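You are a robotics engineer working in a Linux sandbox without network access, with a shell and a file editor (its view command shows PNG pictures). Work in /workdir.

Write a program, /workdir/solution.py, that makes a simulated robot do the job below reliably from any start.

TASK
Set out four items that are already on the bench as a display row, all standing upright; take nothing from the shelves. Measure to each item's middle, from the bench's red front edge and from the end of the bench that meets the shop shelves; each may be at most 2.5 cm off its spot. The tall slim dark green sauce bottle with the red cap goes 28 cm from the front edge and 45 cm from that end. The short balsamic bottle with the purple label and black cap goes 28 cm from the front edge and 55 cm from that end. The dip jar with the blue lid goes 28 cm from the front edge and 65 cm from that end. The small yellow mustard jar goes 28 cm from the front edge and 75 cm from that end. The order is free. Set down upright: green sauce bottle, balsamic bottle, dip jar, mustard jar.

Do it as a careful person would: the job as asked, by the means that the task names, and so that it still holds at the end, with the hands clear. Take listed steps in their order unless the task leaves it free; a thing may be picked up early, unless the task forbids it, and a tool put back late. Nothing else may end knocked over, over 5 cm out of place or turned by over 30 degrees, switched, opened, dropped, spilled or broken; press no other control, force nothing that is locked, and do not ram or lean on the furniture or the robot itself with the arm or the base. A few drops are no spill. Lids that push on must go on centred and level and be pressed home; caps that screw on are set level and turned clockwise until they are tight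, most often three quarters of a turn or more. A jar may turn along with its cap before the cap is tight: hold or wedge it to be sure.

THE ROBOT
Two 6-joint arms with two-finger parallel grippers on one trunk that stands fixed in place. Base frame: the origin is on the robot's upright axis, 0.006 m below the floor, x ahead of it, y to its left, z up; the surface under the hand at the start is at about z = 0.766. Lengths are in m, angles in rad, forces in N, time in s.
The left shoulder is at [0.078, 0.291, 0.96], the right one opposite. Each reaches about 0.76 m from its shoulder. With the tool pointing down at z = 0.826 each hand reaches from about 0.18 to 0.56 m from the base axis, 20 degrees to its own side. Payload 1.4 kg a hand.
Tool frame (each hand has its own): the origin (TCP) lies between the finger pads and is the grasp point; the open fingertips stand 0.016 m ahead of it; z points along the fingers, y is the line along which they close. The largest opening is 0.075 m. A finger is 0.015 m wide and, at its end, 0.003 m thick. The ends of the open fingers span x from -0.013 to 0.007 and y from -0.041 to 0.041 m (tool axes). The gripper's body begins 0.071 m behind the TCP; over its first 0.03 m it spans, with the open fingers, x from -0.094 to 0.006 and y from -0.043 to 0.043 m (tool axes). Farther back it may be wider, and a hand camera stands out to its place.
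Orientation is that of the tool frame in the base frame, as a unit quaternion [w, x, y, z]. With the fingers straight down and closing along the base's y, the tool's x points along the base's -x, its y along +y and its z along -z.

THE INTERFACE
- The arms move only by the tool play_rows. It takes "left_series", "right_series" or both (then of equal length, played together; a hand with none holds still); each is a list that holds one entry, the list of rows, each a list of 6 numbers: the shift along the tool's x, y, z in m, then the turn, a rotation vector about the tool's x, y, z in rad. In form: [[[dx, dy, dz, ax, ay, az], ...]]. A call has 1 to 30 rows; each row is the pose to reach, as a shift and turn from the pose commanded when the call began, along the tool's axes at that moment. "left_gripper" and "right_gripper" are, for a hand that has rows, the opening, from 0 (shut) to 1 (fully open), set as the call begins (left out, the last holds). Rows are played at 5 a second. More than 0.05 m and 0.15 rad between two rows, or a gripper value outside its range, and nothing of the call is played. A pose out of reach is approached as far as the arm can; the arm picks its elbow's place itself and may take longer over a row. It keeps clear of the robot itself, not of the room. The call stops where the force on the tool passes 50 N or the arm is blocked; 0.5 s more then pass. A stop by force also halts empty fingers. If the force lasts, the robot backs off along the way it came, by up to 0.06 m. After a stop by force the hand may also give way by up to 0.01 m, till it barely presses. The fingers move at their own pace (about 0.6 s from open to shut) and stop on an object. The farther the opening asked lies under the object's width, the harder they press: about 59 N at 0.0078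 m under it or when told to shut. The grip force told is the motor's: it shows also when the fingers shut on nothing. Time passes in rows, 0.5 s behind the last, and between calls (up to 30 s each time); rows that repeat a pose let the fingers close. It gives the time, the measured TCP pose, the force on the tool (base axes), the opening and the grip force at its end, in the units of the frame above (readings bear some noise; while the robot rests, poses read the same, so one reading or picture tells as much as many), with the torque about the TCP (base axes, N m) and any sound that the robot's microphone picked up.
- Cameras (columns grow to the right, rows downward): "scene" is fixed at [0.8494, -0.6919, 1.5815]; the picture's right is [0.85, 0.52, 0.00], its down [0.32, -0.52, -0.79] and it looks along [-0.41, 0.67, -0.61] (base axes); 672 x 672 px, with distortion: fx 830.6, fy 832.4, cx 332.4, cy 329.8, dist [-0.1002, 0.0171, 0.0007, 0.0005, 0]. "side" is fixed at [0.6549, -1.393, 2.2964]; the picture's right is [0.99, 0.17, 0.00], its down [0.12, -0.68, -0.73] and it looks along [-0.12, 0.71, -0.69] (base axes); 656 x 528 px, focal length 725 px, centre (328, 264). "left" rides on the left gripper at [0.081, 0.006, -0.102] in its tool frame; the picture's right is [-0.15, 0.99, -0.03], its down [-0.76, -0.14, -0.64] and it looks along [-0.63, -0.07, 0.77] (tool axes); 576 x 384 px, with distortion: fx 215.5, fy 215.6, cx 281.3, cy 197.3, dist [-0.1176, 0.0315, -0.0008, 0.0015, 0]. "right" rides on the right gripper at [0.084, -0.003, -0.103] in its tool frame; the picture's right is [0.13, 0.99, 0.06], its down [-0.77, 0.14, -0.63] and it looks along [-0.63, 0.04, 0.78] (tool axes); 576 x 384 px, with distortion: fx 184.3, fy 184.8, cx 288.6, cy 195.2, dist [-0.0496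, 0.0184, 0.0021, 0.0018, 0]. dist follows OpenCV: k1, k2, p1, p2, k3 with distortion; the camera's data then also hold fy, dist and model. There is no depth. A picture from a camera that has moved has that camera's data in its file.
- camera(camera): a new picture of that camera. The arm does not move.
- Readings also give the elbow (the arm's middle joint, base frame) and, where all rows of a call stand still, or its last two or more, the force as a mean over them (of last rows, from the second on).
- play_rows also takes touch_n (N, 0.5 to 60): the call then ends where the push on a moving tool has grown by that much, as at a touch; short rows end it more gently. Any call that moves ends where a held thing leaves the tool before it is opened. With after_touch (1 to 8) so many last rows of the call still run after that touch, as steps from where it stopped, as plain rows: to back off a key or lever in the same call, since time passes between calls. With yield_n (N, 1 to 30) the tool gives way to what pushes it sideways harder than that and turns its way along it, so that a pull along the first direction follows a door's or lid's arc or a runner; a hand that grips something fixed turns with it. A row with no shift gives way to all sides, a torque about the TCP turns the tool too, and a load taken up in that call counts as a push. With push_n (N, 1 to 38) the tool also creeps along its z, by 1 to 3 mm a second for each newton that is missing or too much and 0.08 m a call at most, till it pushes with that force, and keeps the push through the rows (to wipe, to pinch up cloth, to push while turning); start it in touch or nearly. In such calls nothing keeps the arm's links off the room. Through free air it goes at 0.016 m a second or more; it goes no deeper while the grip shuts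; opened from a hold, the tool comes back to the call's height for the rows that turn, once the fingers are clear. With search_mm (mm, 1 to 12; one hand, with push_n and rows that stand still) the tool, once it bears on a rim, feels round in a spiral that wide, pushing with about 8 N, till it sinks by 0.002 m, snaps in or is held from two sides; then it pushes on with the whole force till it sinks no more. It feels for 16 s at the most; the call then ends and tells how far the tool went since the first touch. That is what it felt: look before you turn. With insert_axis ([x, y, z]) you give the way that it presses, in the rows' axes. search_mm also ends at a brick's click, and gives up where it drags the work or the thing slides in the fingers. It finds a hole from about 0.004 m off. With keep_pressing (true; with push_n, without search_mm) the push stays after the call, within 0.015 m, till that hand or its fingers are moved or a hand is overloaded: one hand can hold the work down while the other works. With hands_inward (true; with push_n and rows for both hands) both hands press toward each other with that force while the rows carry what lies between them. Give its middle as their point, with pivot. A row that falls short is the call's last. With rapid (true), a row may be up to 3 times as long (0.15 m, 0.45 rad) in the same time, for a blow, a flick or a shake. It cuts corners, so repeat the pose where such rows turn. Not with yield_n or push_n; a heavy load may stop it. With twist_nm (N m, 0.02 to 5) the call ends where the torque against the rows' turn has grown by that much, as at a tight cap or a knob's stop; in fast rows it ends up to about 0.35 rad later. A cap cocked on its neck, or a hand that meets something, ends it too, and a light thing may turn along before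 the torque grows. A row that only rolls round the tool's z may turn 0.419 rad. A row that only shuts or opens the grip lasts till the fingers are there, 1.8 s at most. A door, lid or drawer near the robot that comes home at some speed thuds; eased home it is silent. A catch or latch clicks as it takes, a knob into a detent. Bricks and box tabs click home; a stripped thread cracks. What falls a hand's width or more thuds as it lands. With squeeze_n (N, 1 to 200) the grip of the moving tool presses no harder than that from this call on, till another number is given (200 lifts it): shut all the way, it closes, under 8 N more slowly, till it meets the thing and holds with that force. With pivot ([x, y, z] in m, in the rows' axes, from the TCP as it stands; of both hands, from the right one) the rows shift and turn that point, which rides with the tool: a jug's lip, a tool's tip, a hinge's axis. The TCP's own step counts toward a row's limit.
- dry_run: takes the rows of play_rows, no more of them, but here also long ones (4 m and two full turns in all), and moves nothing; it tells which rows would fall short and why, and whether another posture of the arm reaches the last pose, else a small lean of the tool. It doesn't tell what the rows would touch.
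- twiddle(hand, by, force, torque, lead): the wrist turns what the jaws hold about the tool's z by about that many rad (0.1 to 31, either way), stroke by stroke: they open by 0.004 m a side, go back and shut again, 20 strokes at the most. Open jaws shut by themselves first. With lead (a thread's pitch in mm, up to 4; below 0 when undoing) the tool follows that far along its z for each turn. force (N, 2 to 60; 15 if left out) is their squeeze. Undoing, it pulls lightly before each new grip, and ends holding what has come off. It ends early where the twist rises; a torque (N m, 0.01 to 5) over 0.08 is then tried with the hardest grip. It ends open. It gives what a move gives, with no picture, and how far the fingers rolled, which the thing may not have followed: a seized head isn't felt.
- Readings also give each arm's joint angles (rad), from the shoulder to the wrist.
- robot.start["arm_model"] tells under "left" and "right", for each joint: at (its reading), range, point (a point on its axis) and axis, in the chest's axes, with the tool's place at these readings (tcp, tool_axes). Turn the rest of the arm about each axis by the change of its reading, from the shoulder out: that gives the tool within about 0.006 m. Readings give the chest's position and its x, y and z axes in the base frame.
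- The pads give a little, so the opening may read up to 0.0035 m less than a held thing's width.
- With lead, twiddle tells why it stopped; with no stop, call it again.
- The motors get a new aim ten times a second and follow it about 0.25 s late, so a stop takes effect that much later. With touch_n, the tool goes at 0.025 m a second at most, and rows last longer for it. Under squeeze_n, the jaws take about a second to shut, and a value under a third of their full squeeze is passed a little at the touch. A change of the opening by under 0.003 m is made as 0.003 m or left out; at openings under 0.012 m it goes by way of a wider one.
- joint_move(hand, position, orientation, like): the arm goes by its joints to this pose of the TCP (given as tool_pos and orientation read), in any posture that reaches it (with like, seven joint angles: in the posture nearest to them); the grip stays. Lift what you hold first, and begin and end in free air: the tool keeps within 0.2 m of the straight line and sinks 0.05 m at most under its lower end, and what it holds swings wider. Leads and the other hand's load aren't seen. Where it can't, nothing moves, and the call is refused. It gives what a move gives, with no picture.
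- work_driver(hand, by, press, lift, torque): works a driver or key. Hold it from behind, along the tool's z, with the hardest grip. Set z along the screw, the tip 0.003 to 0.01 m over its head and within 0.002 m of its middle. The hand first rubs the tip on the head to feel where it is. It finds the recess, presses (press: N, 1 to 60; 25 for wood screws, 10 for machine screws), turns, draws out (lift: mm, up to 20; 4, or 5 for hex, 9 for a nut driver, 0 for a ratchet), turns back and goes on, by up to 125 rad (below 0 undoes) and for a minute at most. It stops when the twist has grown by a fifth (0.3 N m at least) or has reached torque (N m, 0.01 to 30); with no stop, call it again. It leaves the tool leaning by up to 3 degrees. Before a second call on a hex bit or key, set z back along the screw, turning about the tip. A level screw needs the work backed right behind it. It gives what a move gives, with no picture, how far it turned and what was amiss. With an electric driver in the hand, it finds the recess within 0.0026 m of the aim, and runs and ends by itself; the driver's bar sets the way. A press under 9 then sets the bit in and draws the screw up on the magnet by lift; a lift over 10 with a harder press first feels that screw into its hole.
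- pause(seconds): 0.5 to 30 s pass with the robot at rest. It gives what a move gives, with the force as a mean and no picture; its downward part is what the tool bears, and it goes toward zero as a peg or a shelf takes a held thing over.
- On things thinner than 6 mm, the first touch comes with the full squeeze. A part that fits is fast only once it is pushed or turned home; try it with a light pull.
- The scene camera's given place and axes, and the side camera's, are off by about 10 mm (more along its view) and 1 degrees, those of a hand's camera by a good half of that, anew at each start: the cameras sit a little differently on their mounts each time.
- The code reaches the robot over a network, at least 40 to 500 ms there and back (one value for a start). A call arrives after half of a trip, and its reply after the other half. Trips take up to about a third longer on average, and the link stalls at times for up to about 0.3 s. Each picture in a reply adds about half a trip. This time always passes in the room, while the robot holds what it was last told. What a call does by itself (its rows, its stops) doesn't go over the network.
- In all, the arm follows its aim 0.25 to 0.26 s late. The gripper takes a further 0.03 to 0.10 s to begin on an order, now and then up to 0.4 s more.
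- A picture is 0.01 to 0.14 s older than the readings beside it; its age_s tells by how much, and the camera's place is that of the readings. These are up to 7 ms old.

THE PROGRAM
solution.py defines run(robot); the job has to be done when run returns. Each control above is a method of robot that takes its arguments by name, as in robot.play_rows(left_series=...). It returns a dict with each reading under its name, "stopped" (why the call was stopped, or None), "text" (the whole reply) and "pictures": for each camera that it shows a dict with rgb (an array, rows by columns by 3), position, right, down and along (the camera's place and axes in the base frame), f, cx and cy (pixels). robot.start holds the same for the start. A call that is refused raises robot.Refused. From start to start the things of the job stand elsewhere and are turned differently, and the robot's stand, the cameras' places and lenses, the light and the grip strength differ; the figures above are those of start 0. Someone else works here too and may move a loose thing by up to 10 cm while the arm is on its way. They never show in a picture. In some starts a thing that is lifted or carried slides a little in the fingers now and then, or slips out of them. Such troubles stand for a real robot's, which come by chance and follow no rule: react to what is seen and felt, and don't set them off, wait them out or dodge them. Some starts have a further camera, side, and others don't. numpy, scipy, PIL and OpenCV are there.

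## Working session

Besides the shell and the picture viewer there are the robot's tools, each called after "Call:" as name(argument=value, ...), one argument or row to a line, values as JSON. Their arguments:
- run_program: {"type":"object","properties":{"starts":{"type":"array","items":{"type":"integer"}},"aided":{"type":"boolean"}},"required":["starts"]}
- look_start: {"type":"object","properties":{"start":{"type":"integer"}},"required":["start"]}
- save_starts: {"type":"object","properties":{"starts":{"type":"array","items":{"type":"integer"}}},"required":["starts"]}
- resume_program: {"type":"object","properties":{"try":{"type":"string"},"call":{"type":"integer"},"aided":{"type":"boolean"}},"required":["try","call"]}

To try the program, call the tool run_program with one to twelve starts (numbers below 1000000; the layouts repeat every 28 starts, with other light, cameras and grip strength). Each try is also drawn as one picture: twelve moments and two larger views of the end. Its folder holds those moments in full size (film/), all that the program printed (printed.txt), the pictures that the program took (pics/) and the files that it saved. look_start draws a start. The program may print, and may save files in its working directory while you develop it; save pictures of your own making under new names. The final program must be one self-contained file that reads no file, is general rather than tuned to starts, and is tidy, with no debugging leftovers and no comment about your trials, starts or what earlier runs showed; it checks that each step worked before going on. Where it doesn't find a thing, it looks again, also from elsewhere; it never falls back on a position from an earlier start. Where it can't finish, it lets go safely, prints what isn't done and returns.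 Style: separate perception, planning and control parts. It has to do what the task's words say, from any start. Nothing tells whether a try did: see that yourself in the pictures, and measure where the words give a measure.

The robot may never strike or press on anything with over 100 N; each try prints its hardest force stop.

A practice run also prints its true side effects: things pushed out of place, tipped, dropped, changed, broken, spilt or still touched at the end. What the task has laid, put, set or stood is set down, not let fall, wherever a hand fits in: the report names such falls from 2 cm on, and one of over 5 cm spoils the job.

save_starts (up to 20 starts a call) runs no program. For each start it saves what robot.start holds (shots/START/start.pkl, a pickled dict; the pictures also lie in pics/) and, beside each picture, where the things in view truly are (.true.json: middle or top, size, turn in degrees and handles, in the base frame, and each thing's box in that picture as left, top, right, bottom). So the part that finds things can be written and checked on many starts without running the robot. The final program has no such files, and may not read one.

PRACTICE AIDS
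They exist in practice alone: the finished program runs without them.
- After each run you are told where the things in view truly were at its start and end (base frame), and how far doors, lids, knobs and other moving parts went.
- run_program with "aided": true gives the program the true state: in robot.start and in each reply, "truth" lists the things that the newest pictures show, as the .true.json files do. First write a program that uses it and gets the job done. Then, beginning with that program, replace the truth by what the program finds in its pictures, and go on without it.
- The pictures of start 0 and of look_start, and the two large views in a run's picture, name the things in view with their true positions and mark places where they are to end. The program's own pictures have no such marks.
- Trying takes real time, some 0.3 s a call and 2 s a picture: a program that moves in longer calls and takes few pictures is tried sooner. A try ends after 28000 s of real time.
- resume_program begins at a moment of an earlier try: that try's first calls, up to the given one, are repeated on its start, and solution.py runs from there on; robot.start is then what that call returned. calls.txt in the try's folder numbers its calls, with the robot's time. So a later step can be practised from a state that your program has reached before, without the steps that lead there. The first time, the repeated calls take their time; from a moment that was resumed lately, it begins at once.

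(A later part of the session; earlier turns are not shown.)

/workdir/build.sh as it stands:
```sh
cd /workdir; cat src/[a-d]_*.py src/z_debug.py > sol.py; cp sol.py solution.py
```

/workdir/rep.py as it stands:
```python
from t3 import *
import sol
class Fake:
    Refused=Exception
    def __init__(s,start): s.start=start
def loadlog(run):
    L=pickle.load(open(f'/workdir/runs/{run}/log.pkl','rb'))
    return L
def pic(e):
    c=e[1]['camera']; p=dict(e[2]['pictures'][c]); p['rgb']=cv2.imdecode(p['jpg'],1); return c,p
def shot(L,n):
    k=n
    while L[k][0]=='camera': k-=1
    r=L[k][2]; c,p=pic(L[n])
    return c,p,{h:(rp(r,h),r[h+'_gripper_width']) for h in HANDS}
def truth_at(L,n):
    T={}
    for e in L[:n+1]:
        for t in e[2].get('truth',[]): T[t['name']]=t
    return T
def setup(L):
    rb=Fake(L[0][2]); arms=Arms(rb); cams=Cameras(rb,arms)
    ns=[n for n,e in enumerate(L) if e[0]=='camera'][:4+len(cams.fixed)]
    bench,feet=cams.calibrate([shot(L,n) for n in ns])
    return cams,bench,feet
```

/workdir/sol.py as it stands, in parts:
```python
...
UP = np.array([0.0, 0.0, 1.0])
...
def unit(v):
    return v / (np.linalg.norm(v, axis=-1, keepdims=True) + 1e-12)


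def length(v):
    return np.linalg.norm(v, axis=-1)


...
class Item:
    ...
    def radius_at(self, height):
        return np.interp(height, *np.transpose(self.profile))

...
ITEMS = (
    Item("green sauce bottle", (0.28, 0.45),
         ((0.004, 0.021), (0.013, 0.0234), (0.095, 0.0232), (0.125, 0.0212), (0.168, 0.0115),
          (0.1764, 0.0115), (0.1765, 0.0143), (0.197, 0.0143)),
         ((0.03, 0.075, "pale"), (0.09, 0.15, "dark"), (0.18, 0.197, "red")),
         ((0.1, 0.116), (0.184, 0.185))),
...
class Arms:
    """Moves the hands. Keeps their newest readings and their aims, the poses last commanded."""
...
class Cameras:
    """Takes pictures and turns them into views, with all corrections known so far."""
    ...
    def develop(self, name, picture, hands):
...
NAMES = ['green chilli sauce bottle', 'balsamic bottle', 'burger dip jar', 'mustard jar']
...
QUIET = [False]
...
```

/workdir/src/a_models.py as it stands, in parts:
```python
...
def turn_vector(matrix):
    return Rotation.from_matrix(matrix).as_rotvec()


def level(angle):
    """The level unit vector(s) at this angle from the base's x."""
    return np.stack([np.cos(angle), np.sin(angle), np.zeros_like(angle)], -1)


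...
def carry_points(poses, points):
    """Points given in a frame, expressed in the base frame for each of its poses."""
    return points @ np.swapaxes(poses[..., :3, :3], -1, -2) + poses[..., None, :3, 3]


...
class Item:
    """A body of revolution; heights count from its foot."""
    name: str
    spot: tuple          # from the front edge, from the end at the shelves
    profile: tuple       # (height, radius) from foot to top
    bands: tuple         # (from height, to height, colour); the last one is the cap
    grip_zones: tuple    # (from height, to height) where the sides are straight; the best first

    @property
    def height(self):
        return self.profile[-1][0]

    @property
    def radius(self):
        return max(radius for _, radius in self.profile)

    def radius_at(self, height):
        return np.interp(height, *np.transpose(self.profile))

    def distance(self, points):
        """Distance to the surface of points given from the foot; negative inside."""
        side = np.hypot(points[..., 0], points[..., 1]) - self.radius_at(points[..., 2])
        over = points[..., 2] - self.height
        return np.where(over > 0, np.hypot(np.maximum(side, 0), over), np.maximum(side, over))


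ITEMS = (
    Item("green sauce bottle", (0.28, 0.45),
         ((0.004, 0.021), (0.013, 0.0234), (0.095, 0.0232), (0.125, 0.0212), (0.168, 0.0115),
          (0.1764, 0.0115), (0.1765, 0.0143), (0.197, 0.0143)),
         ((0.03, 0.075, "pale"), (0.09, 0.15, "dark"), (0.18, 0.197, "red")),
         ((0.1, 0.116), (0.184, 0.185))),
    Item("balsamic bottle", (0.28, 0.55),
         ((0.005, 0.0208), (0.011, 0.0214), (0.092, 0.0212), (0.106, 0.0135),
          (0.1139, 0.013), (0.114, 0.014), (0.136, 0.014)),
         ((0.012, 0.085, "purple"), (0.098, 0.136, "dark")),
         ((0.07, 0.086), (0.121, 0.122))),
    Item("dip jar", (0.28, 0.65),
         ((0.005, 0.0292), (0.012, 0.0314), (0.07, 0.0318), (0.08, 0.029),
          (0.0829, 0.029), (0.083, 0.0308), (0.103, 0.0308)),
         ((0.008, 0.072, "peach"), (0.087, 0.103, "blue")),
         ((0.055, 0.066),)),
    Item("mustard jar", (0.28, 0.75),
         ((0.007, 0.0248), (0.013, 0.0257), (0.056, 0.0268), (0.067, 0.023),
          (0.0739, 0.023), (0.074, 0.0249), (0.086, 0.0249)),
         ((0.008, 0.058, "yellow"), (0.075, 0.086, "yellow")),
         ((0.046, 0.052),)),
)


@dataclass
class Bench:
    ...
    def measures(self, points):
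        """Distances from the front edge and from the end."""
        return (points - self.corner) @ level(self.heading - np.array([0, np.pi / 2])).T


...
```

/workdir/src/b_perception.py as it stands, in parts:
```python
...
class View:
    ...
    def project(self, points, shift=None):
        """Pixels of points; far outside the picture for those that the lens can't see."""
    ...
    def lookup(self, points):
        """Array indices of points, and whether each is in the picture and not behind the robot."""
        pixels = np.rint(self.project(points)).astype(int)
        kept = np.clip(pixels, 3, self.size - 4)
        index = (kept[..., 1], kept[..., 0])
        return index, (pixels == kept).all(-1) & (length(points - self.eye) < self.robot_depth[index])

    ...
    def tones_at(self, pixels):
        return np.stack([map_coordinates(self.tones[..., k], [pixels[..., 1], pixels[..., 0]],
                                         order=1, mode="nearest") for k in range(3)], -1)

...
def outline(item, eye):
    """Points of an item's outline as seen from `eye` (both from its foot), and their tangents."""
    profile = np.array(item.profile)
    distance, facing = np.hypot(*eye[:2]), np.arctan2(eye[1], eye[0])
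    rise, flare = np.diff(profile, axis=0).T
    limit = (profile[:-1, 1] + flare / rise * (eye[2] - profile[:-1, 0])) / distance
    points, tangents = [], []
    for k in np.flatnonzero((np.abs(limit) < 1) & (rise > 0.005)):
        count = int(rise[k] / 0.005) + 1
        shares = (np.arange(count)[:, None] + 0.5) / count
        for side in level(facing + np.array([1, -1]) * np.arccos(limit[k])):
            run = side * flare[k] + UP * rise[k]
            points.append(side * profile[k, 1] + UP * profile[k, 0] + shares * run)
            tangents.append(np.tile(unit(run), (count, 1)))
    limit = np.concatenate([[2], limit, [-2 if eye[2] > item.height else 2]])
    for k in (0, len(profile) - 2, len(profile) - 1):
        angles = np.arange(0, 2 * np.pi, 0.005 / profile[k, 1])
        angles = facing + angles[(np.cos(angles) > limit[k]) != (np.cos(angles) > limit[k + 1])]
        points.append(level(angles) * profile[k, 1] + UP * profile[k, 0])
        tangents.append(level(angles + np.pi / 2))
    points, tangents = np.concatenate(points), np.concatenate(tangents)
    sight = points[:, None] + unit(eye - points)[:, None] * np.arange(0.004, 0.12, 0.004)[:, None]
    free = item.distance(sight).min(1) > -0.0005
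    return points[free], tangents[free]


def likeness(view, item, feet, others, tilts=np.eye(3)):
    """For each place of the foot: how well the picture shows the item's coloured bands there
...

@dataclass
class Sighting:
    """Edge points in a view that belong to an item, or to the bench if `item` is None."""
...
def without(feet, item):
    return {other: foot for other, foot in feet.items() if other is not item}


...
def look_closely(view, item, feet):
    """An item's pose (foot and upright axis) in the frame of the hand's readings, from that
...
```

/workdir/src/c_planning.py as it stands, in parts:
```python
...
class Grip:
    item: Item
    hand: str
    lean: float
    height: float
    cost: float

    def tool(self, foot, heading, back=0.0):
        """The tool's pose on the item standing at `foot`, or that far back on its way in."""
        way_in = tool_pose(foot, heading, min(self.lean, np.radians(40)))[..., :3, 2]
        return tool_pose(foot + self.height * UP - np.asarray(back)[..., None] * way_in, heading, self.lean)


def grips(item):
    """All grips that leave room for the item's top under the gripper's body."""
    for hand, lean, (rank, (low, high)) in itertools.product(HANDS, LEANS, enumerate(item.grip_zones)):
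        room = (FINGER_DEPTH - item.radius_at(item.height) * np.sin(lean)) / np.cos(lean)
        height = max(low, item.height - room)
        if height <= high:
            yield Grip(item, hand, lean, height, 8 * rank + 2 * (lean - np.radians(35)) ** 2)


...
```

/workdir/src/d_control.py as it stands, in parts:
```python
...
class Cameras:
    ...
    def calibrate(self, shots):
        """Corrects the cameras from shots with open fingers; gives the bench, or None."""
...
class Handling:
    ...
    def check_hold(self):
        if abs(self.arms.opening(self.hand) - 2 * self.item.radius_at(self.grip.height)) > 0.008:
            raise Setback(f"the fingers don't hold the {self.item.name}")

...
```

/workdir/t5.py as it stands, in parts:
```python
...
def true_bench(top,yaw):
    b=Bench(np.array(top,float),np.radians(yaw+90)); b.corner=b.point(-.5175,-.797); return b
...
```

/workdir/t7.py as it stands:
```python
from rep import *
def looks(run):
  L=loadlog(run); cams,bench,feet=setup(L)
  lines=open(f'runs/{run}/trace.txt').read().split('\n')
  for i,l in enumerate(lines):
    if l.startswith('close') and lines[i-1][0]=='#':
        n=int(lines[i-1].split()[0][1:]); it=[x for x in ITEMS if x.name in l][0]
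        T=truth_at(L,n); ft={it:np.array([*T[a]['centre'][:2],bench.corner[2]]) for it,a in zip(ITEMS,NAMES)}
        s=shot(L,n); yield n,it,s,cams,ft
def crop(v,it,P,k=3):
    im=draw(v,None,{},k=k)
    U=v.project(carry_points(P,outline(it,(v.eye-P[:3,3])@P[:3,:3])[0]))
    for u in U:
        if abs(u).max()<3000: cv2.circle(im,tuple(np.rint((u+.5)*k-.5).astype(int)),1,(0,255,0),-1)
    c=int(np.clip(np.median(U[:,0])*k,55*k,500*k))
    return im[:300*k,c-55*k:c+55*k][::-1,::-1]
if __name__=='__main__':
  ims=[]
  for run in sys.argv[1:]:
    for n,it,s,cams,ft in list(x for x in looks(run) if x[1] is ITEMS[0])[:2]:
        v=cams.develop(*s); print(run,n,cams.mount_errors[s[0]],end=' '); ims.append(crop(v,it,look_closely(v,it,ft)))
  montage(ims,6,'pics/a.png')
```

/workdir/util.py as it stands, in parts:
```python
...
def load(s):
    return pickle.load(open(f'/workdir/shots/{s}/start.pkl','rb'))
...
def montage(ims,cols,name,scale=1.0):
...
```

View /workdir/pics/a.png

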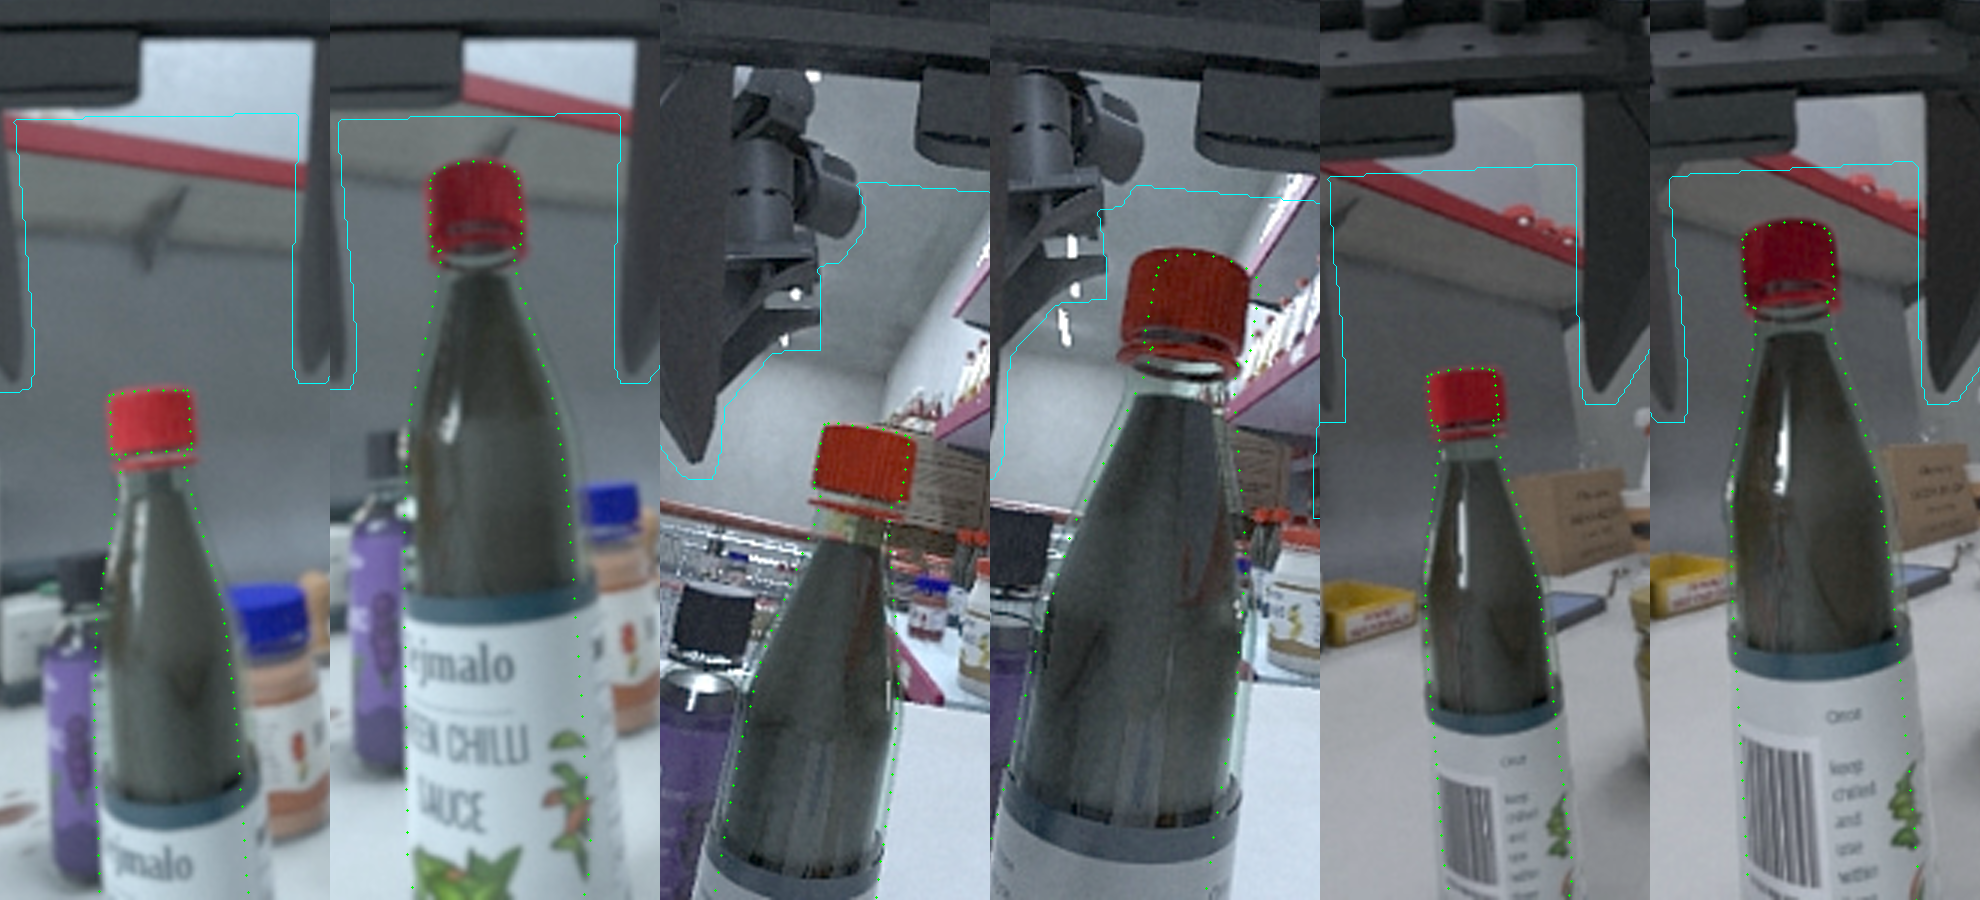

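```bash
cd /workdir && cat > mkset.py <<'EOF'
from t7 import *
import os
QUIET[0]=True
os.makedirs('sets',exist_ok=True)
for run in sys.argv[1:]:
    run=run.rstrip('/').split('/')[-1]
    out=[]
    for n,it,s,cams,ft in looks(run):
        p=dict(s[1]); p.pop('rgb')
        out.append((n,ITEMS.index(it),(s[0],p,s[2]),[ft[i] for i in ITEMS]))
    st=dict(cams.robot.start); st['pictures']={c:{k:v for k,v in p.items() if k!='rgb'} for c,p in st['pictures'].items()}
    pickle.dump((st,cams.mount_errors,out),open(f'sets/{run}.pkl','wb'))
EOF
(python mkset.py runs/007* runs/008_start7 & python mkset.py runs/008_start{8,9,10,11,12,13,14}; wait)
cat >> rep.py <<'EOF'
def dataset(pattern='*'):
    for f in sorted(glob.glob(f'/workdir/sets/{pattern}.pkl')):
        st,me,out=pickle.load(open(f,'rb')); rb=Fake(st); cams=Cameras(rb,Arms(rb)); cams.mount_errors=me
        for k,(n,i,s,ft) in enumerate(out):
            p=dict(s[1],rgb=cv2.imdecode(s[1]['jpg'],1))
            yield f.split('/')[-1][:-4],k%2,ITEMS[i],(s[0],p,s[2]),cams,dict(zip(ITEMS,ft))
EOF
cat > t8.py <<'EOF'
from rep import *
QUIET[0]=True
acc={it:[] for it in ITEMS}
H=np.arange(0.21,-0.005,-0.00025); X=np.arange(-0.04,0.04,0.00025)
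for run,stage,it,s,cams,ft in dataset():
    g=ITEMS[0]; todo=[] if it is g or not stage else [it]
    v=cams.develop(*s)
    if it is not g and length((ft[g]-v.eye)[:2])<0.27 and likeness(v,g,ft[g][None],without(ft,g))[1][0]>0.85 and v.lookup(ft[g])[1]: todo.append(g)
    for t in todo:
        P=look_closely(v,t,ft)
        if P is None: continue
        e=(v.eye-P[:3,3])@P[:3,:3]; tw=unit(e*[1,1,0]); sd=np.cross(UP,tw); d=np.hypot(*e[:2])
        hh,xx=np.meshgrid(H,X,indexing='ij'); r=t.radius_at(hh)
        c=np.sqrt(1-(xx/d)**2); fr=np.sqrt(np.maximum(r*r-xx*xx,0))
        pts=(xx*c-fr*xx/d)[...,None]*sd+(xx*xx/d+fr*c)[...,None]*tw+hh[...,None]*UP
        acc[t].append(v.tones_at(v.project(pts@P[:3,:3].T+P[:3,3])).astype(np.float32))
ims=[]
for it in ITEMS:
    print(it.name,len(acc[it])); A=np.array(acc[it]); m=np.median(np.concatenate([A,A[:,:,::-1]]),0)
    im=np.ascontiguousarray(np.clip(m*230,0,255).astype(np.uint8))
    for h in np.arange(0,0.205,0.01):
        y=int(round((0.21-h)/0.00025)); cv2.line(im,(0,y),(20,y),(255,255,0)); cv2.line(im,(150,y),(170,y),(255,255,0)); cv2.putText(im,str(round(h*1000)),(0,y-2),0,0.4,(255,255,0))
    cv2.polylines(im,[np.array([[(0.04+r)/0.00025,(0.21-h)/0.00025] for h,r in it.profile]).round().astype(np.int32)],False,(0,255,0))
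    ims.append(im)
    gx=length(np.gradient(m,axis=1))[:,200:]
    print('  r',' '.join('%d:%.1f'%(h*1000+.5,1000*X[200+np.argmax(gx[int(round((0.21-h)/.00025))])]) for h in np.arange(0.006,it.height,0.006)))
    gy=length(np.gradient(m[:,140:180].mean(1),axis=0)); from scipy.signal import find_peaks
    print('  rings',[(round(float(H[k])*1000,1),round(float(gy[k])*100,1)) for k in find_peaks(gy,0.008)[0]])
montage(ims,4,'pics/a.png')
EOF
time python t8.py
```

```text
green sauce bottle 7
  r 6:14.5 12:23.3 18:22.5 24:23.3 30:21.8 36:22.5 42:22.8 48:23.0 54:23.3 60:23.3 66:23.3 72:23.3 78:23.5 84:23.5 90:23.3 96:19.3 102:20.5 108:19.5 114:19.5 120:19.3 126:28.0 132:17.0 138:16.8 144:17.3 150:13.0 156:11.3 162:10.3 168:32.8 174:11.3 180:14.5 186:14.5 192:14.5
  rings [(208.2, 0.9), (207.2, 1.3), (203.5, 0.8), (200.5, 2.1), (199.0, 3.3), (197.7, 4.8), (193.7, 1.0), (180.0, 3.1), (177.7, 2.0), (176.5, 4.0), (174.2, 5.1), (172.7, 2.5), (172.2, 2.4), (171.0, 1.2), (169.5, 3.5), (165.2, 4.7), (90.0, 1.5), (88.7, 1.6), (87.0, 2.0), (84.2, 7.2), (80.5, 1.4), (69.5, 1.0), (42.0, 1.0), (32.5, 3.3), (31.2, 2.2), (29.2, 3.9), (15.5, 0.9), (14.5, 0.9), (3.5, 2.9), (-0.8, 1.6), (-3.3, 1.1), (-4.3, 1.1)]
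balsamic bottle 15
  r 6:21.5 12:21.3 18:21.5 24:21.3 30:20.8 36:21.8 42:21.8 48:21.8 54:22.0 60:21.5 66:21.5 72:21.5 78:22.0 84:21.5 90:21.0 96:19.8 102:14.0 108:13.5 114:13.0 120:13.8 126:14.0 132:13.3
  rings [(205.8, 0.8), (192.5, 0.9), (186.7, 1.1), (184.7, 2.6), (183.0, 2.5), (156.0, 1.2), (155.0, 1.1), (151.5, 3.4), (141.0, 0.8), (136.7, 7.2), (117.0, 1.3), (116.0, 0.8), (114.2, 0.8), (113.2, 3.1), (112.0, 3.1), (111.2, 2.8), (110.0, 4.5), (108.5, 2.0), (107.5, 2.2), (105.5, 1.8), (104.2, 2.0), (103.2, 1.5), (102.2, 1.7), (101.7, 1.7), (100.7, 1.1), (99.7, 1.0), (99.2, 1.1), (98.5, 1.0), (97.2, 1.3), (92.7, 1.4), (88.0, 0.9), (84.0, 1.1), (83.0, 1.7), (80.2, 1.1), (47.2, 0.9), (42.0, 0.8), (27.5, 0.9), (8.7, 1.0), (4.7, 2.3)]
dip jar 15
  r 6:28.3 12:31.0 18:31.0 24:29.8 30:32.0 36:31.8 42:30.0 48:32.0 54:32.0 60:32.8 66:31.8 72:31.0 78:30.0 84:30.8 90:30.8 96:31.0 102:30.5
  rings [(203.5, 1.1), (201.2, 0.9), (199.0, 2.2), (198.0, 2.8), (197.2, 2.6), (196.0, 2.1), (194.7, 1.1), (193.5, 1.1), (193.0, 1.8), (192.0, 1.0), (190.7, 6.4), (189.2, 2.6), (187.0, 1.3), (186.2, 2.0), (183.7, 1.3), (182.5, 1.0), (181.7, 1.3), (178.5, 2.1), (177.5, 2.3), (176.2, 0.9), (166.7, 0.9), (163.2, 4.8), (161.2, 0.9), (158.5, 1.0), (145.0, 1.9), (144.2, 2.4), (141.5, 0.9), (137.7, 1.4), (135.5, 1.1), (134.7, 1.5), (133.0, 1.3), (131.2, 2.7), (127.7, 2.1), (125.0, 1.2), (124.0, 1.2), (119.2, 1.6), (118.7, 1.6), (116.7, 3.5), (114.0, 0.8), (105.7, 4.1), (87.5, 3.0), (85.0, 5.4), (83.2, 5.5), (82.5, 5.2), (79.5, 1.4), (76.5, 2.9), (66.2, 1.4), (64.7, 1.9), (62.2, 2.1), (59.0, 3.8), (55.2, 1.0), (49.5, 1.0), (45.2, 2.2), (41.7, 0.9), (35.7, 1.5), (31.5, 0.9), (21.7, 2.6), (12.2, 1.1), (-1.8, 1.1), (-3.0, 1.2)]
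mustard jar 14
  r 6:25.8 12:25.3 18:25.8 24:27.0 30:26.3 36:26.8 42:27.0 48:27.0 54:27.3 60:25.0 66:22.5 72:24.8 78:24.8 84:24.8
  rings [(198.7, 0.8), (187.5, 0.9), (185.0, 1.0), (174.0, 1.7), (172.2, 1.9), (167.7, 0.9), (167.2, 1.3), (163.7, 1.1), (153.0, 1.3), (152.2, 1.5), (151.5, 2.9), (150.0, 1.4), (147.7, 1.0), (146.2, 0.9), (145.7, 0.9), (143.7, 1.0), (125.0, 0.8), (118.5, 1.1), (116.7, 1.2), (116.0, 1.1), (113.2, 0.8), (112.0, 1.2), (109.5, 1.2), (108.2, 1.5), (107.0, 0.8), (106.5, 0.9), (105.5, 2.3), (104.5, 1.0), (103.2, 1.4), (102.5, 1.4), (101.2, 1.4), (100.0, 1.8), (98.7, 0.8), (97.2, 0.9), (96.5, 0.9), (93.7, 2.2), (92.5, 1.1), (90.2, 1.1), (89.0, 2.1), (88.2, 3.2), (87.0, 4.7), (75.2, 1.8), (74.2, 2.1), (73.2, 2.0), (72.0, 1.0), (71.0, 1.8), (69.0, 1.0), (65.7, 1.1), (62.5, 1.1), (50.2, 1.9), (49.5, 2.0), (48.5, 2.0), (47.0, 1.4), (43.7, 0.8), (24.2, 0.8), (21.0, 0.9), (17.0, 2.5), (15.0, 0.8), (8.0, 0.9), (5.5, 0.9), (2.2, 1.0), (1.7, 1.1), (-0.0, 0.9), (-2.8, 1.7)]
real	0m37.955s
user	0m36.215s
sys	0m1.453s
```

View /workdir/pics/a.png

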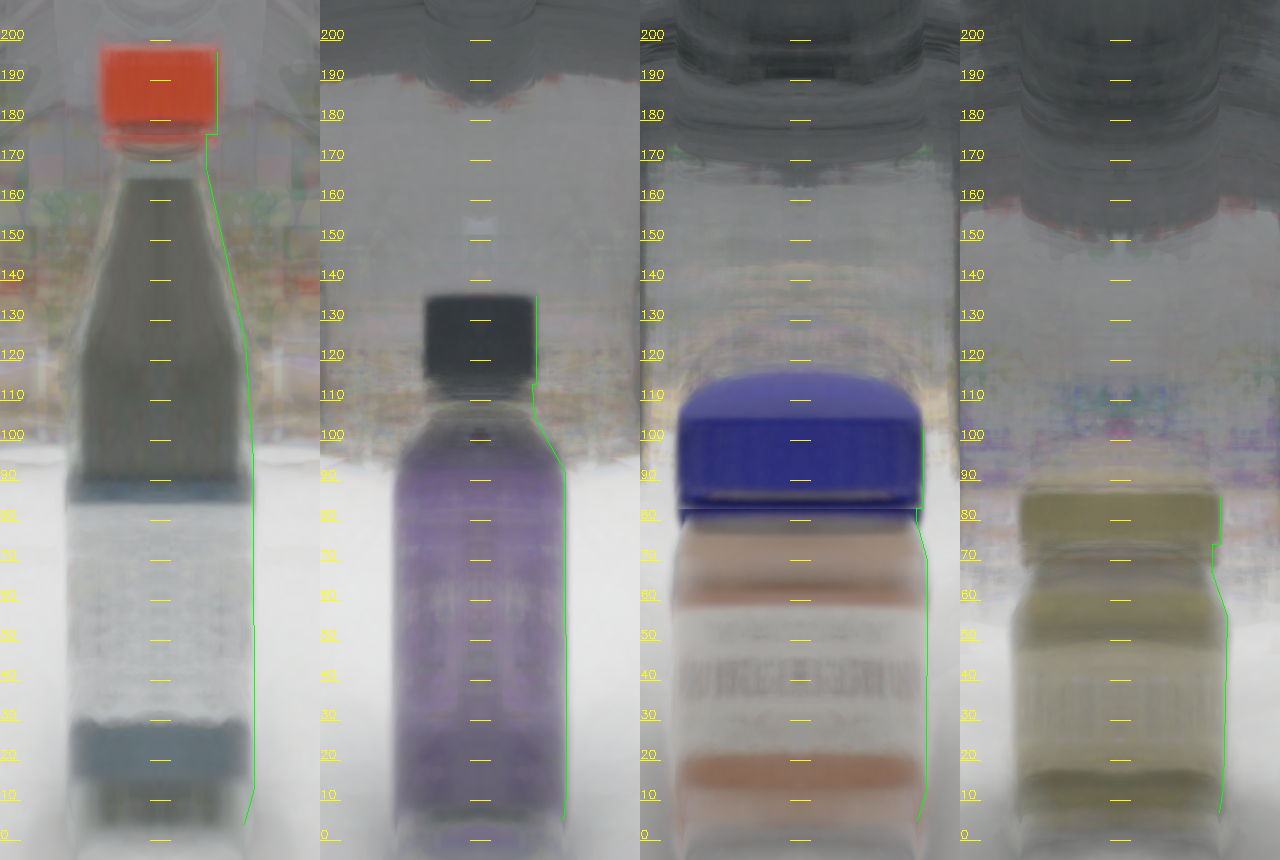

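```bash
cd /workdir && cat > t9.py <<'EOF'
from rep import *
QUIET[0]=True
R=[]; last=None
for run,stage,it,s,cams,ft in dataset(*sys.argv[1:]):
    v=cams.develop(*s); P=look_closely(v,it,ft); tool=s[2][s[0]][0]; ah=unit(np.cross(tool[:3,1],UP)); sd=np.cross(UP,ah)
    if run!=last: print('\n'+run,end=' '); last=run
    if P is None: print(' NONE',it.name,end=''); prev=np.full(5,np.nan); continue
    h=np.mean(it.grip_zones[0][:2]); d=carry_points(P,h*UP[None])[0]-h*UP-ft[it]; w=np.degrees(turn_vector(P[:3,:3]))
    e=np.array([1000*d@ah,1000*d@sd,1000*d[2],w@ah,w@sd])
    if stage: R.append([ITEMS.index(it),*e,*(prev-e)]); print('| %s %s %3.0f %3.0f %3.0f r%2.0f'%(s[0][0],it.name[:1],*e[:4]),end=' ')
    prev=e
R=np.array(R); print()
for k in range(4): print(k,np.nanmean(R[R[:,0]==k,1:],0).round(1),np.nanstd(R[R[:,0]==k,1:],0).round(1))
EOF
cat > t10.py <<'EOF'
from rep import *
from t5 import true_bench
QUIET[0]=True
E=[]
for f in sorted(glob.glob('runs/'+sys.argv[1]+'/log.pkl')):
    run=f.split('/')[1]; L=loadlog(run); b=truth_at(L,len(L)).get('stocking bench'); T=truth_at(L,8)
    if not b: continue
    B=true_bench(b['top'],b['yaw'])
    rb=Fake(L[0][2]); cams=Cameras(rb,Arms(rb)); ns=[n for n,e in enumerate(L) if e[0]=='camera'][:4+len(cams.fixed)]
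    if 'noside' in sys.argv: ns=[n for n in ns if L[n][1]['camera']!='side']
    bench,feet=cams.calibrate([shot(L,n) for n in ns])
    if len(feet)<4: print(run,'MISSING',len(feet)); continue
    tf=np.array([[*T[a]['centre'][:2],b['top'][2]] for a in NAMES]); ef=np.array([feet[i] for i in ITEMS])
    rel=1000*(bench.measures(ef)-B.measures(tf))
    E.append([*1000*(ef-tf).mean(0),*rel.mean(0),*rel[1],*rel[2]])
    if 'v' in sys.argv: print(run,np.round(E[-1]))
print('abs xyz | rel mean | balsamic | dip\n',np.mean(E,0).round(1),'\n',np.std(E,0).round(1),'\n',np.abs(E).max(0).round(1))
EOF
(python t9.py | tail -4 > /tmp/a & python t10.py '00[78]*' > /tmp/b; wait; cat /tmp/a /tmp/b)
python - <<'EOF'
p='src/a_models.py'; s=open(p).read()
a=s.index('ITEMS = ('); b=s.index('@dataclass\nclass Bench')
s=s[:a]+'''ITEMS = (
    Item("green sauce bottle", (0.28, 0.45),
         ((0.004, 0.017), (0.0139, 0.0197), (0.014, 0.0233), (0.09, 0.0233), (0.0901, 0.0197), (0.122, 0.0195),
          (0.165, 0.0093), (0.1739, 0.0115), (0.174, 0.0145), (0.1977, 0.0145)),
         ((0.03, 0.075, "pale"), (0.09, 0.15, "dark"), (0.18, 0.1977, "red")),
         (0.0842,), ((0.1, 0.116, 0.045), (0.184, 0.186, 0.028))),
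    Item("balsamic bottle", (0.28, 0.55),
         ((0.005, 0.0208), (0.011, 0.0215), (0.092, 0.0215), (0.106, 0.0125),
          (0.1139, 0.013), (0.114, 0.014), (0.1367, 0.014)),
         ((0.012, 0.085, "purple"), (0.098, 0.1367, "dark")),
         (), ((0.07, 0.086, 0.043), (0.121, 0.123, 0.028))),
    Item("dip jar", (0.28, 0.65),
         ((0.005, 0.0285), (0.012, 0.0314), (0.066, 0.0318), (0.08, 0.029),
          (0.0829, 0.029), (0.083, 0.0308), (0.1035, 0.0308)),
         ((0.008, 0.072, "peach"), (0.087, 0.1035, "blue")),
         (0.021, 0.058), ((0.055, 0.067, 0.062),)),
    Item("mustard jar", (0.28, 0.75),
         ((0.007, 0.0248), (0.016, 0.0265), (0.056, 0.0268), (0.067, 0.023),
          (0.0739, 0.023), (0.074, 0.0249), (0.0865, 0.0249)),
         ((0.008, 0.058, "yellow"), (0.075, 0.0865, "yellow")),
         (0.017, 0.0487), ((0.046, 0.052, 0.052),)),
)


'''+s[b:]
s=s.replace('''    profile: tuple       # (height, radius) from foot to top
''','''    profile: tuple       # (height, radius) from foot to top, without the clear glass
''').replace('''    grip_zones: tuple    # (from height, to height) where''','''    rings: tuple         # heights of the label's sharp edges
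    grip_zones: tuple    # (from height, to height, width) where''')
open(p,'w').write(s)
p='src/b_perception.py'; s=open(p).read()
s=s.replace('''    for k in (0, len(profile) - 2, len(profile) - 1):
        angles = np.arange(0, 2 * np.pi, 0.005 / profile[k, 1])
        angles = facing + angles[(np.cos(angles) > limit[k]) != (np.cos(angles) > limit[k + 1])]
        points.append(level(angles) * profile[k, 1] + UP * profile[k, 0])
''','''    circles = [(*profile[k], limit[k], limit[k + 1]) for k in (0, len(profile) - 2, len(profile) - 1)]
    circles += [(height, item.radius_at(height), 0.5, 2) for height in item.rings]
    for height, radius, below, above in circles:
        angles = np.arange(0, 2 * np.pi, 0.005 / radius)
        angles = facing + angles[(np.cos(angles) > below) != (np.cos(angles) > above)]
        points.append(level(angles) * radius + UP * height)
''').replace("Points of an item's outline as seen from `eye` (both from its foot)","Points of an item's outline and rings as seen from `eye` (both from its foot)")
open(p,'w').write(s)
p='src/c_planning.py'; s=open(p).read()
s=s.replace("    height: float\n    cost: float","    height: float\n    width: float\n    cost: float").replace("(rank, (low, high))","(rank, (low, high, width))").replace("lean, height, 8 * rank","lean, height, width, 8 * rank")
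open(p,'w').write(s)
p='src/d_control.py'; s=open(p).read()
s=s.replace("2 * self.item.radius_at(self.grip.height)","self.grip.width")
open(p,'w').write(s)
EOF
sh build.sh; (python t9.py > /tmp/a & python t10.py '00[78]*' > /tmp/b; wait; cat /tmp/a /tmp/b)
```

```text
0 [10.6  1.8  4.6  1.  -0.9  6.4  0.5 -0.2 -0.3 -0.8] [5.5 5.9 9.7 2.4 2.5 6.4 2.1 3.1 1.7 2.5]
1 [ 4.1  1.8  4.   0.2 -1.7 -1.1 -0.5 -1.3 -0.1  0.7] [ 8.5  4.7 10.   2.1  1.7  4.3  1.6  3.   0.4  2.1]
2 [ 2.4  2.   3.1  0.6 -1.   1.3 -0.8 -0.2 -0.2 -0.8] [2.4 3.7 5.8 1.2 2.3 2.  1.3 1.4 0.5 1.5]
3 [ 6.   2.8  3.1  0.1  0.5 -1.5 -0.5  1.2  0.3 -1.3] [4.2 6.6 7.9 1.4 2.2 3.6 2.8 3.4 0.5 2.6]
abs xyz | rel mean | balsamic | dip
 [ 2.1 -0.4 -4.  -0.2  5.6 -0.4  4.9  0.   6.5] 
 [1.3 1.7 1.5 1.  2.3 1.8 2.2 0.5 2.4] 
 [4.3 3.1 7.2 1.9 8.6 2.8 7.9 0.9 9.5]

007_start1 | r g   3  -5  -4 r 2 | r b  -2  -1  -1 r 2 | r d   1   1  -4 r 2 | r m   1  -2  -2 r 2 
007_start2 | r g   5  -7  -4 r-0 | r g   3  -2  -2 r 2 | r b  -3  -5  -4 r 2 | r d   3  -1  -7 r 1 | r m   4  -2  -7 r 2 
007_start3 | l b   3   1   6 r 1 | r d   4   2   6 r-0 | l g   7  -3  11 r 2 | r m  13   6   4 r-1 
007_start4 | l b  -2   2  -4 r-1 | l g   1   3  -5 r-2 | r d   1   2   0 r 2 | r m   1  -4   1 r 1 
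007_start5 | r g   4  -1   5 r-1 | l m  10  -6  11 r-0 | r b   9  -0   8 r-0 | r d   3   1   2 r-0 
007_start6 | l b   6   0   3 r 1 | l g   5  -0   6 r 1 | r d  -1  -6  -8 r-3 | r m   4 -10  -9 r-2 
008_start10 | r g   5   3   7 r-0 | r b   8   1   8 r-1 | r d   3   1   3 r 0 | r m  11   4   2 r 1 
008_start11 | l m   8   9  -5 r 3 | r g  -1   5   7 r 4 | r b   2   5  13 r 4 | r d  -1   1   2 r 2 
008_start12 | r m  17  14  17 r 0 | r g   6  18  25 r 2 | r b  24   8  24 r-1 | r b   9  14  21 r-0 | r d   7  12  12 r 1 
008_start13 | l m   6   4  -3 r 1 | r d   8   0   2 r 2 | l d   2  -1   3 r-0 | l b  26  -3   3 r-2 | l g   3   2  -2 r 2 
008_start14 | l g   3  -1   4 r 0 | l b  -0  -1  -1 r-1 | l g   3  -1   4 r-0 | r d   7   6  10 r 1 | r m   9  11  14 r 1 
008_start7 | l b  -1   3 -10 r-1 | l g   2   5  -9 r-1 | r d   3   3   2 r 1 | r m   4   5   3 r 1 
008_start8 | r d   4   6   9 r 1 | l b  -1  -3 -13 r-4 | l g   5   3 -15 r-3 | r m  16  10   7 r 1 
008_start9 | r d   6   1   8 r 0 | l b  -0   5  -1 r 4 | l g   6   7  -3 r 4 | r m  17   5   9 r-2 
0 [ 3.8  1.7  1.6  0.6  0.9  2.8  0.1 -0.2  0.  -2.2] [2.1 5.6 8.9 1.9 2.  4.1 1.9 1.5 0.4 2.1]
1 [ 5.2  1.8  3.4  0.2 -1.2 -1.8 -0.3 -1.5  0.1 -0.2] [8.7 4.7 9.9 2.1 1.6 5.6 1.4 2.9 0.5 2.2]
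2 [ 3.3  2.   2.7  0.7 -0.7  0.3 -0.7 -0.2 -0.1 -0.3] [2.7 3.7 5.7 1.2 2.3 1.9 1.3 1.7 0.8 1.1]
3 [ 8.7  3.2  2.9  0.4 -0.6 -3.  -0.8  1.  -0.1 -0.8] [5.4 6.8 7.6 1.3 2.4 2.8 2.9 2.8 0.7 2. ]
abs xyz | rel mean | balsamic | dip
 [ 2.3 -0.7 -4.2 -0.2  6.5 -0.3  5.7  0.1  7.4] 
 [1.3 1.5 1.4 0.9 2.4 1.7 2.3 0.5 2.5] 
 [ 4.6  2.4  6.7  1.8 10.2  2.6  8.9  0.9 11.3]
```

```bash
cd /workdir && cat > t11.py <<'EOF'
from t7 import *
ims=[]
for a in sys.argv[1:]:
    pat,i=a.split(':')
    for run,stage,it,s,cams,ft in dataset(pat):
        if stage and it is ITEMS[int(i)]:
            v=cams.develop(*s); print(run,cams.mount_errors[s[0]],end=' '); ims.append(crop(v,it,look_closely(v,it,ft))[150:]); break
montage(ims,6,'pics/a.png')
EOF
python t11.py 008_start12:1 008_start13:1 008_start12:3 008_start8:3 008_start9:3 007_start3:3
```

```text
008_start12 [-0.005  0.003  0.003] close balsamic bottle colours 0.582 edges 0.700 [ 1.736 -1.024] [-10.65   23.747  23.96 ]
008_start13 [0.001 0.    0.003] close balsamic bottle colours 0.485 edges 0.496 [-2.671  0.934] [ 15.446 -19.68    3.446]
008_start12 [-0.005  0.003  0.003] close mustard jar colours 0.702 edges 0.586 [ 5.077 -2.627] [-3.994 22.027 16.852]
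008_start8 [-0.004  0.007  0.002] close mustard jar colours 0.808 edges 0.553 [0.327 0.9  ] [ 5.315 17.471  6.741]
008_start9 [ 0.005  0.001 -0.006] close mustard jar colours 0.891 edges 0.567 [-0.813 -1.293] [ 7.079 16.776  8.682]
007_start3 [0.001 0.005 0.008] close mustard jar colours 0.948 edges 0.532 [ 0.134 -1.278] [ 5.264 13.723  4.389]
```

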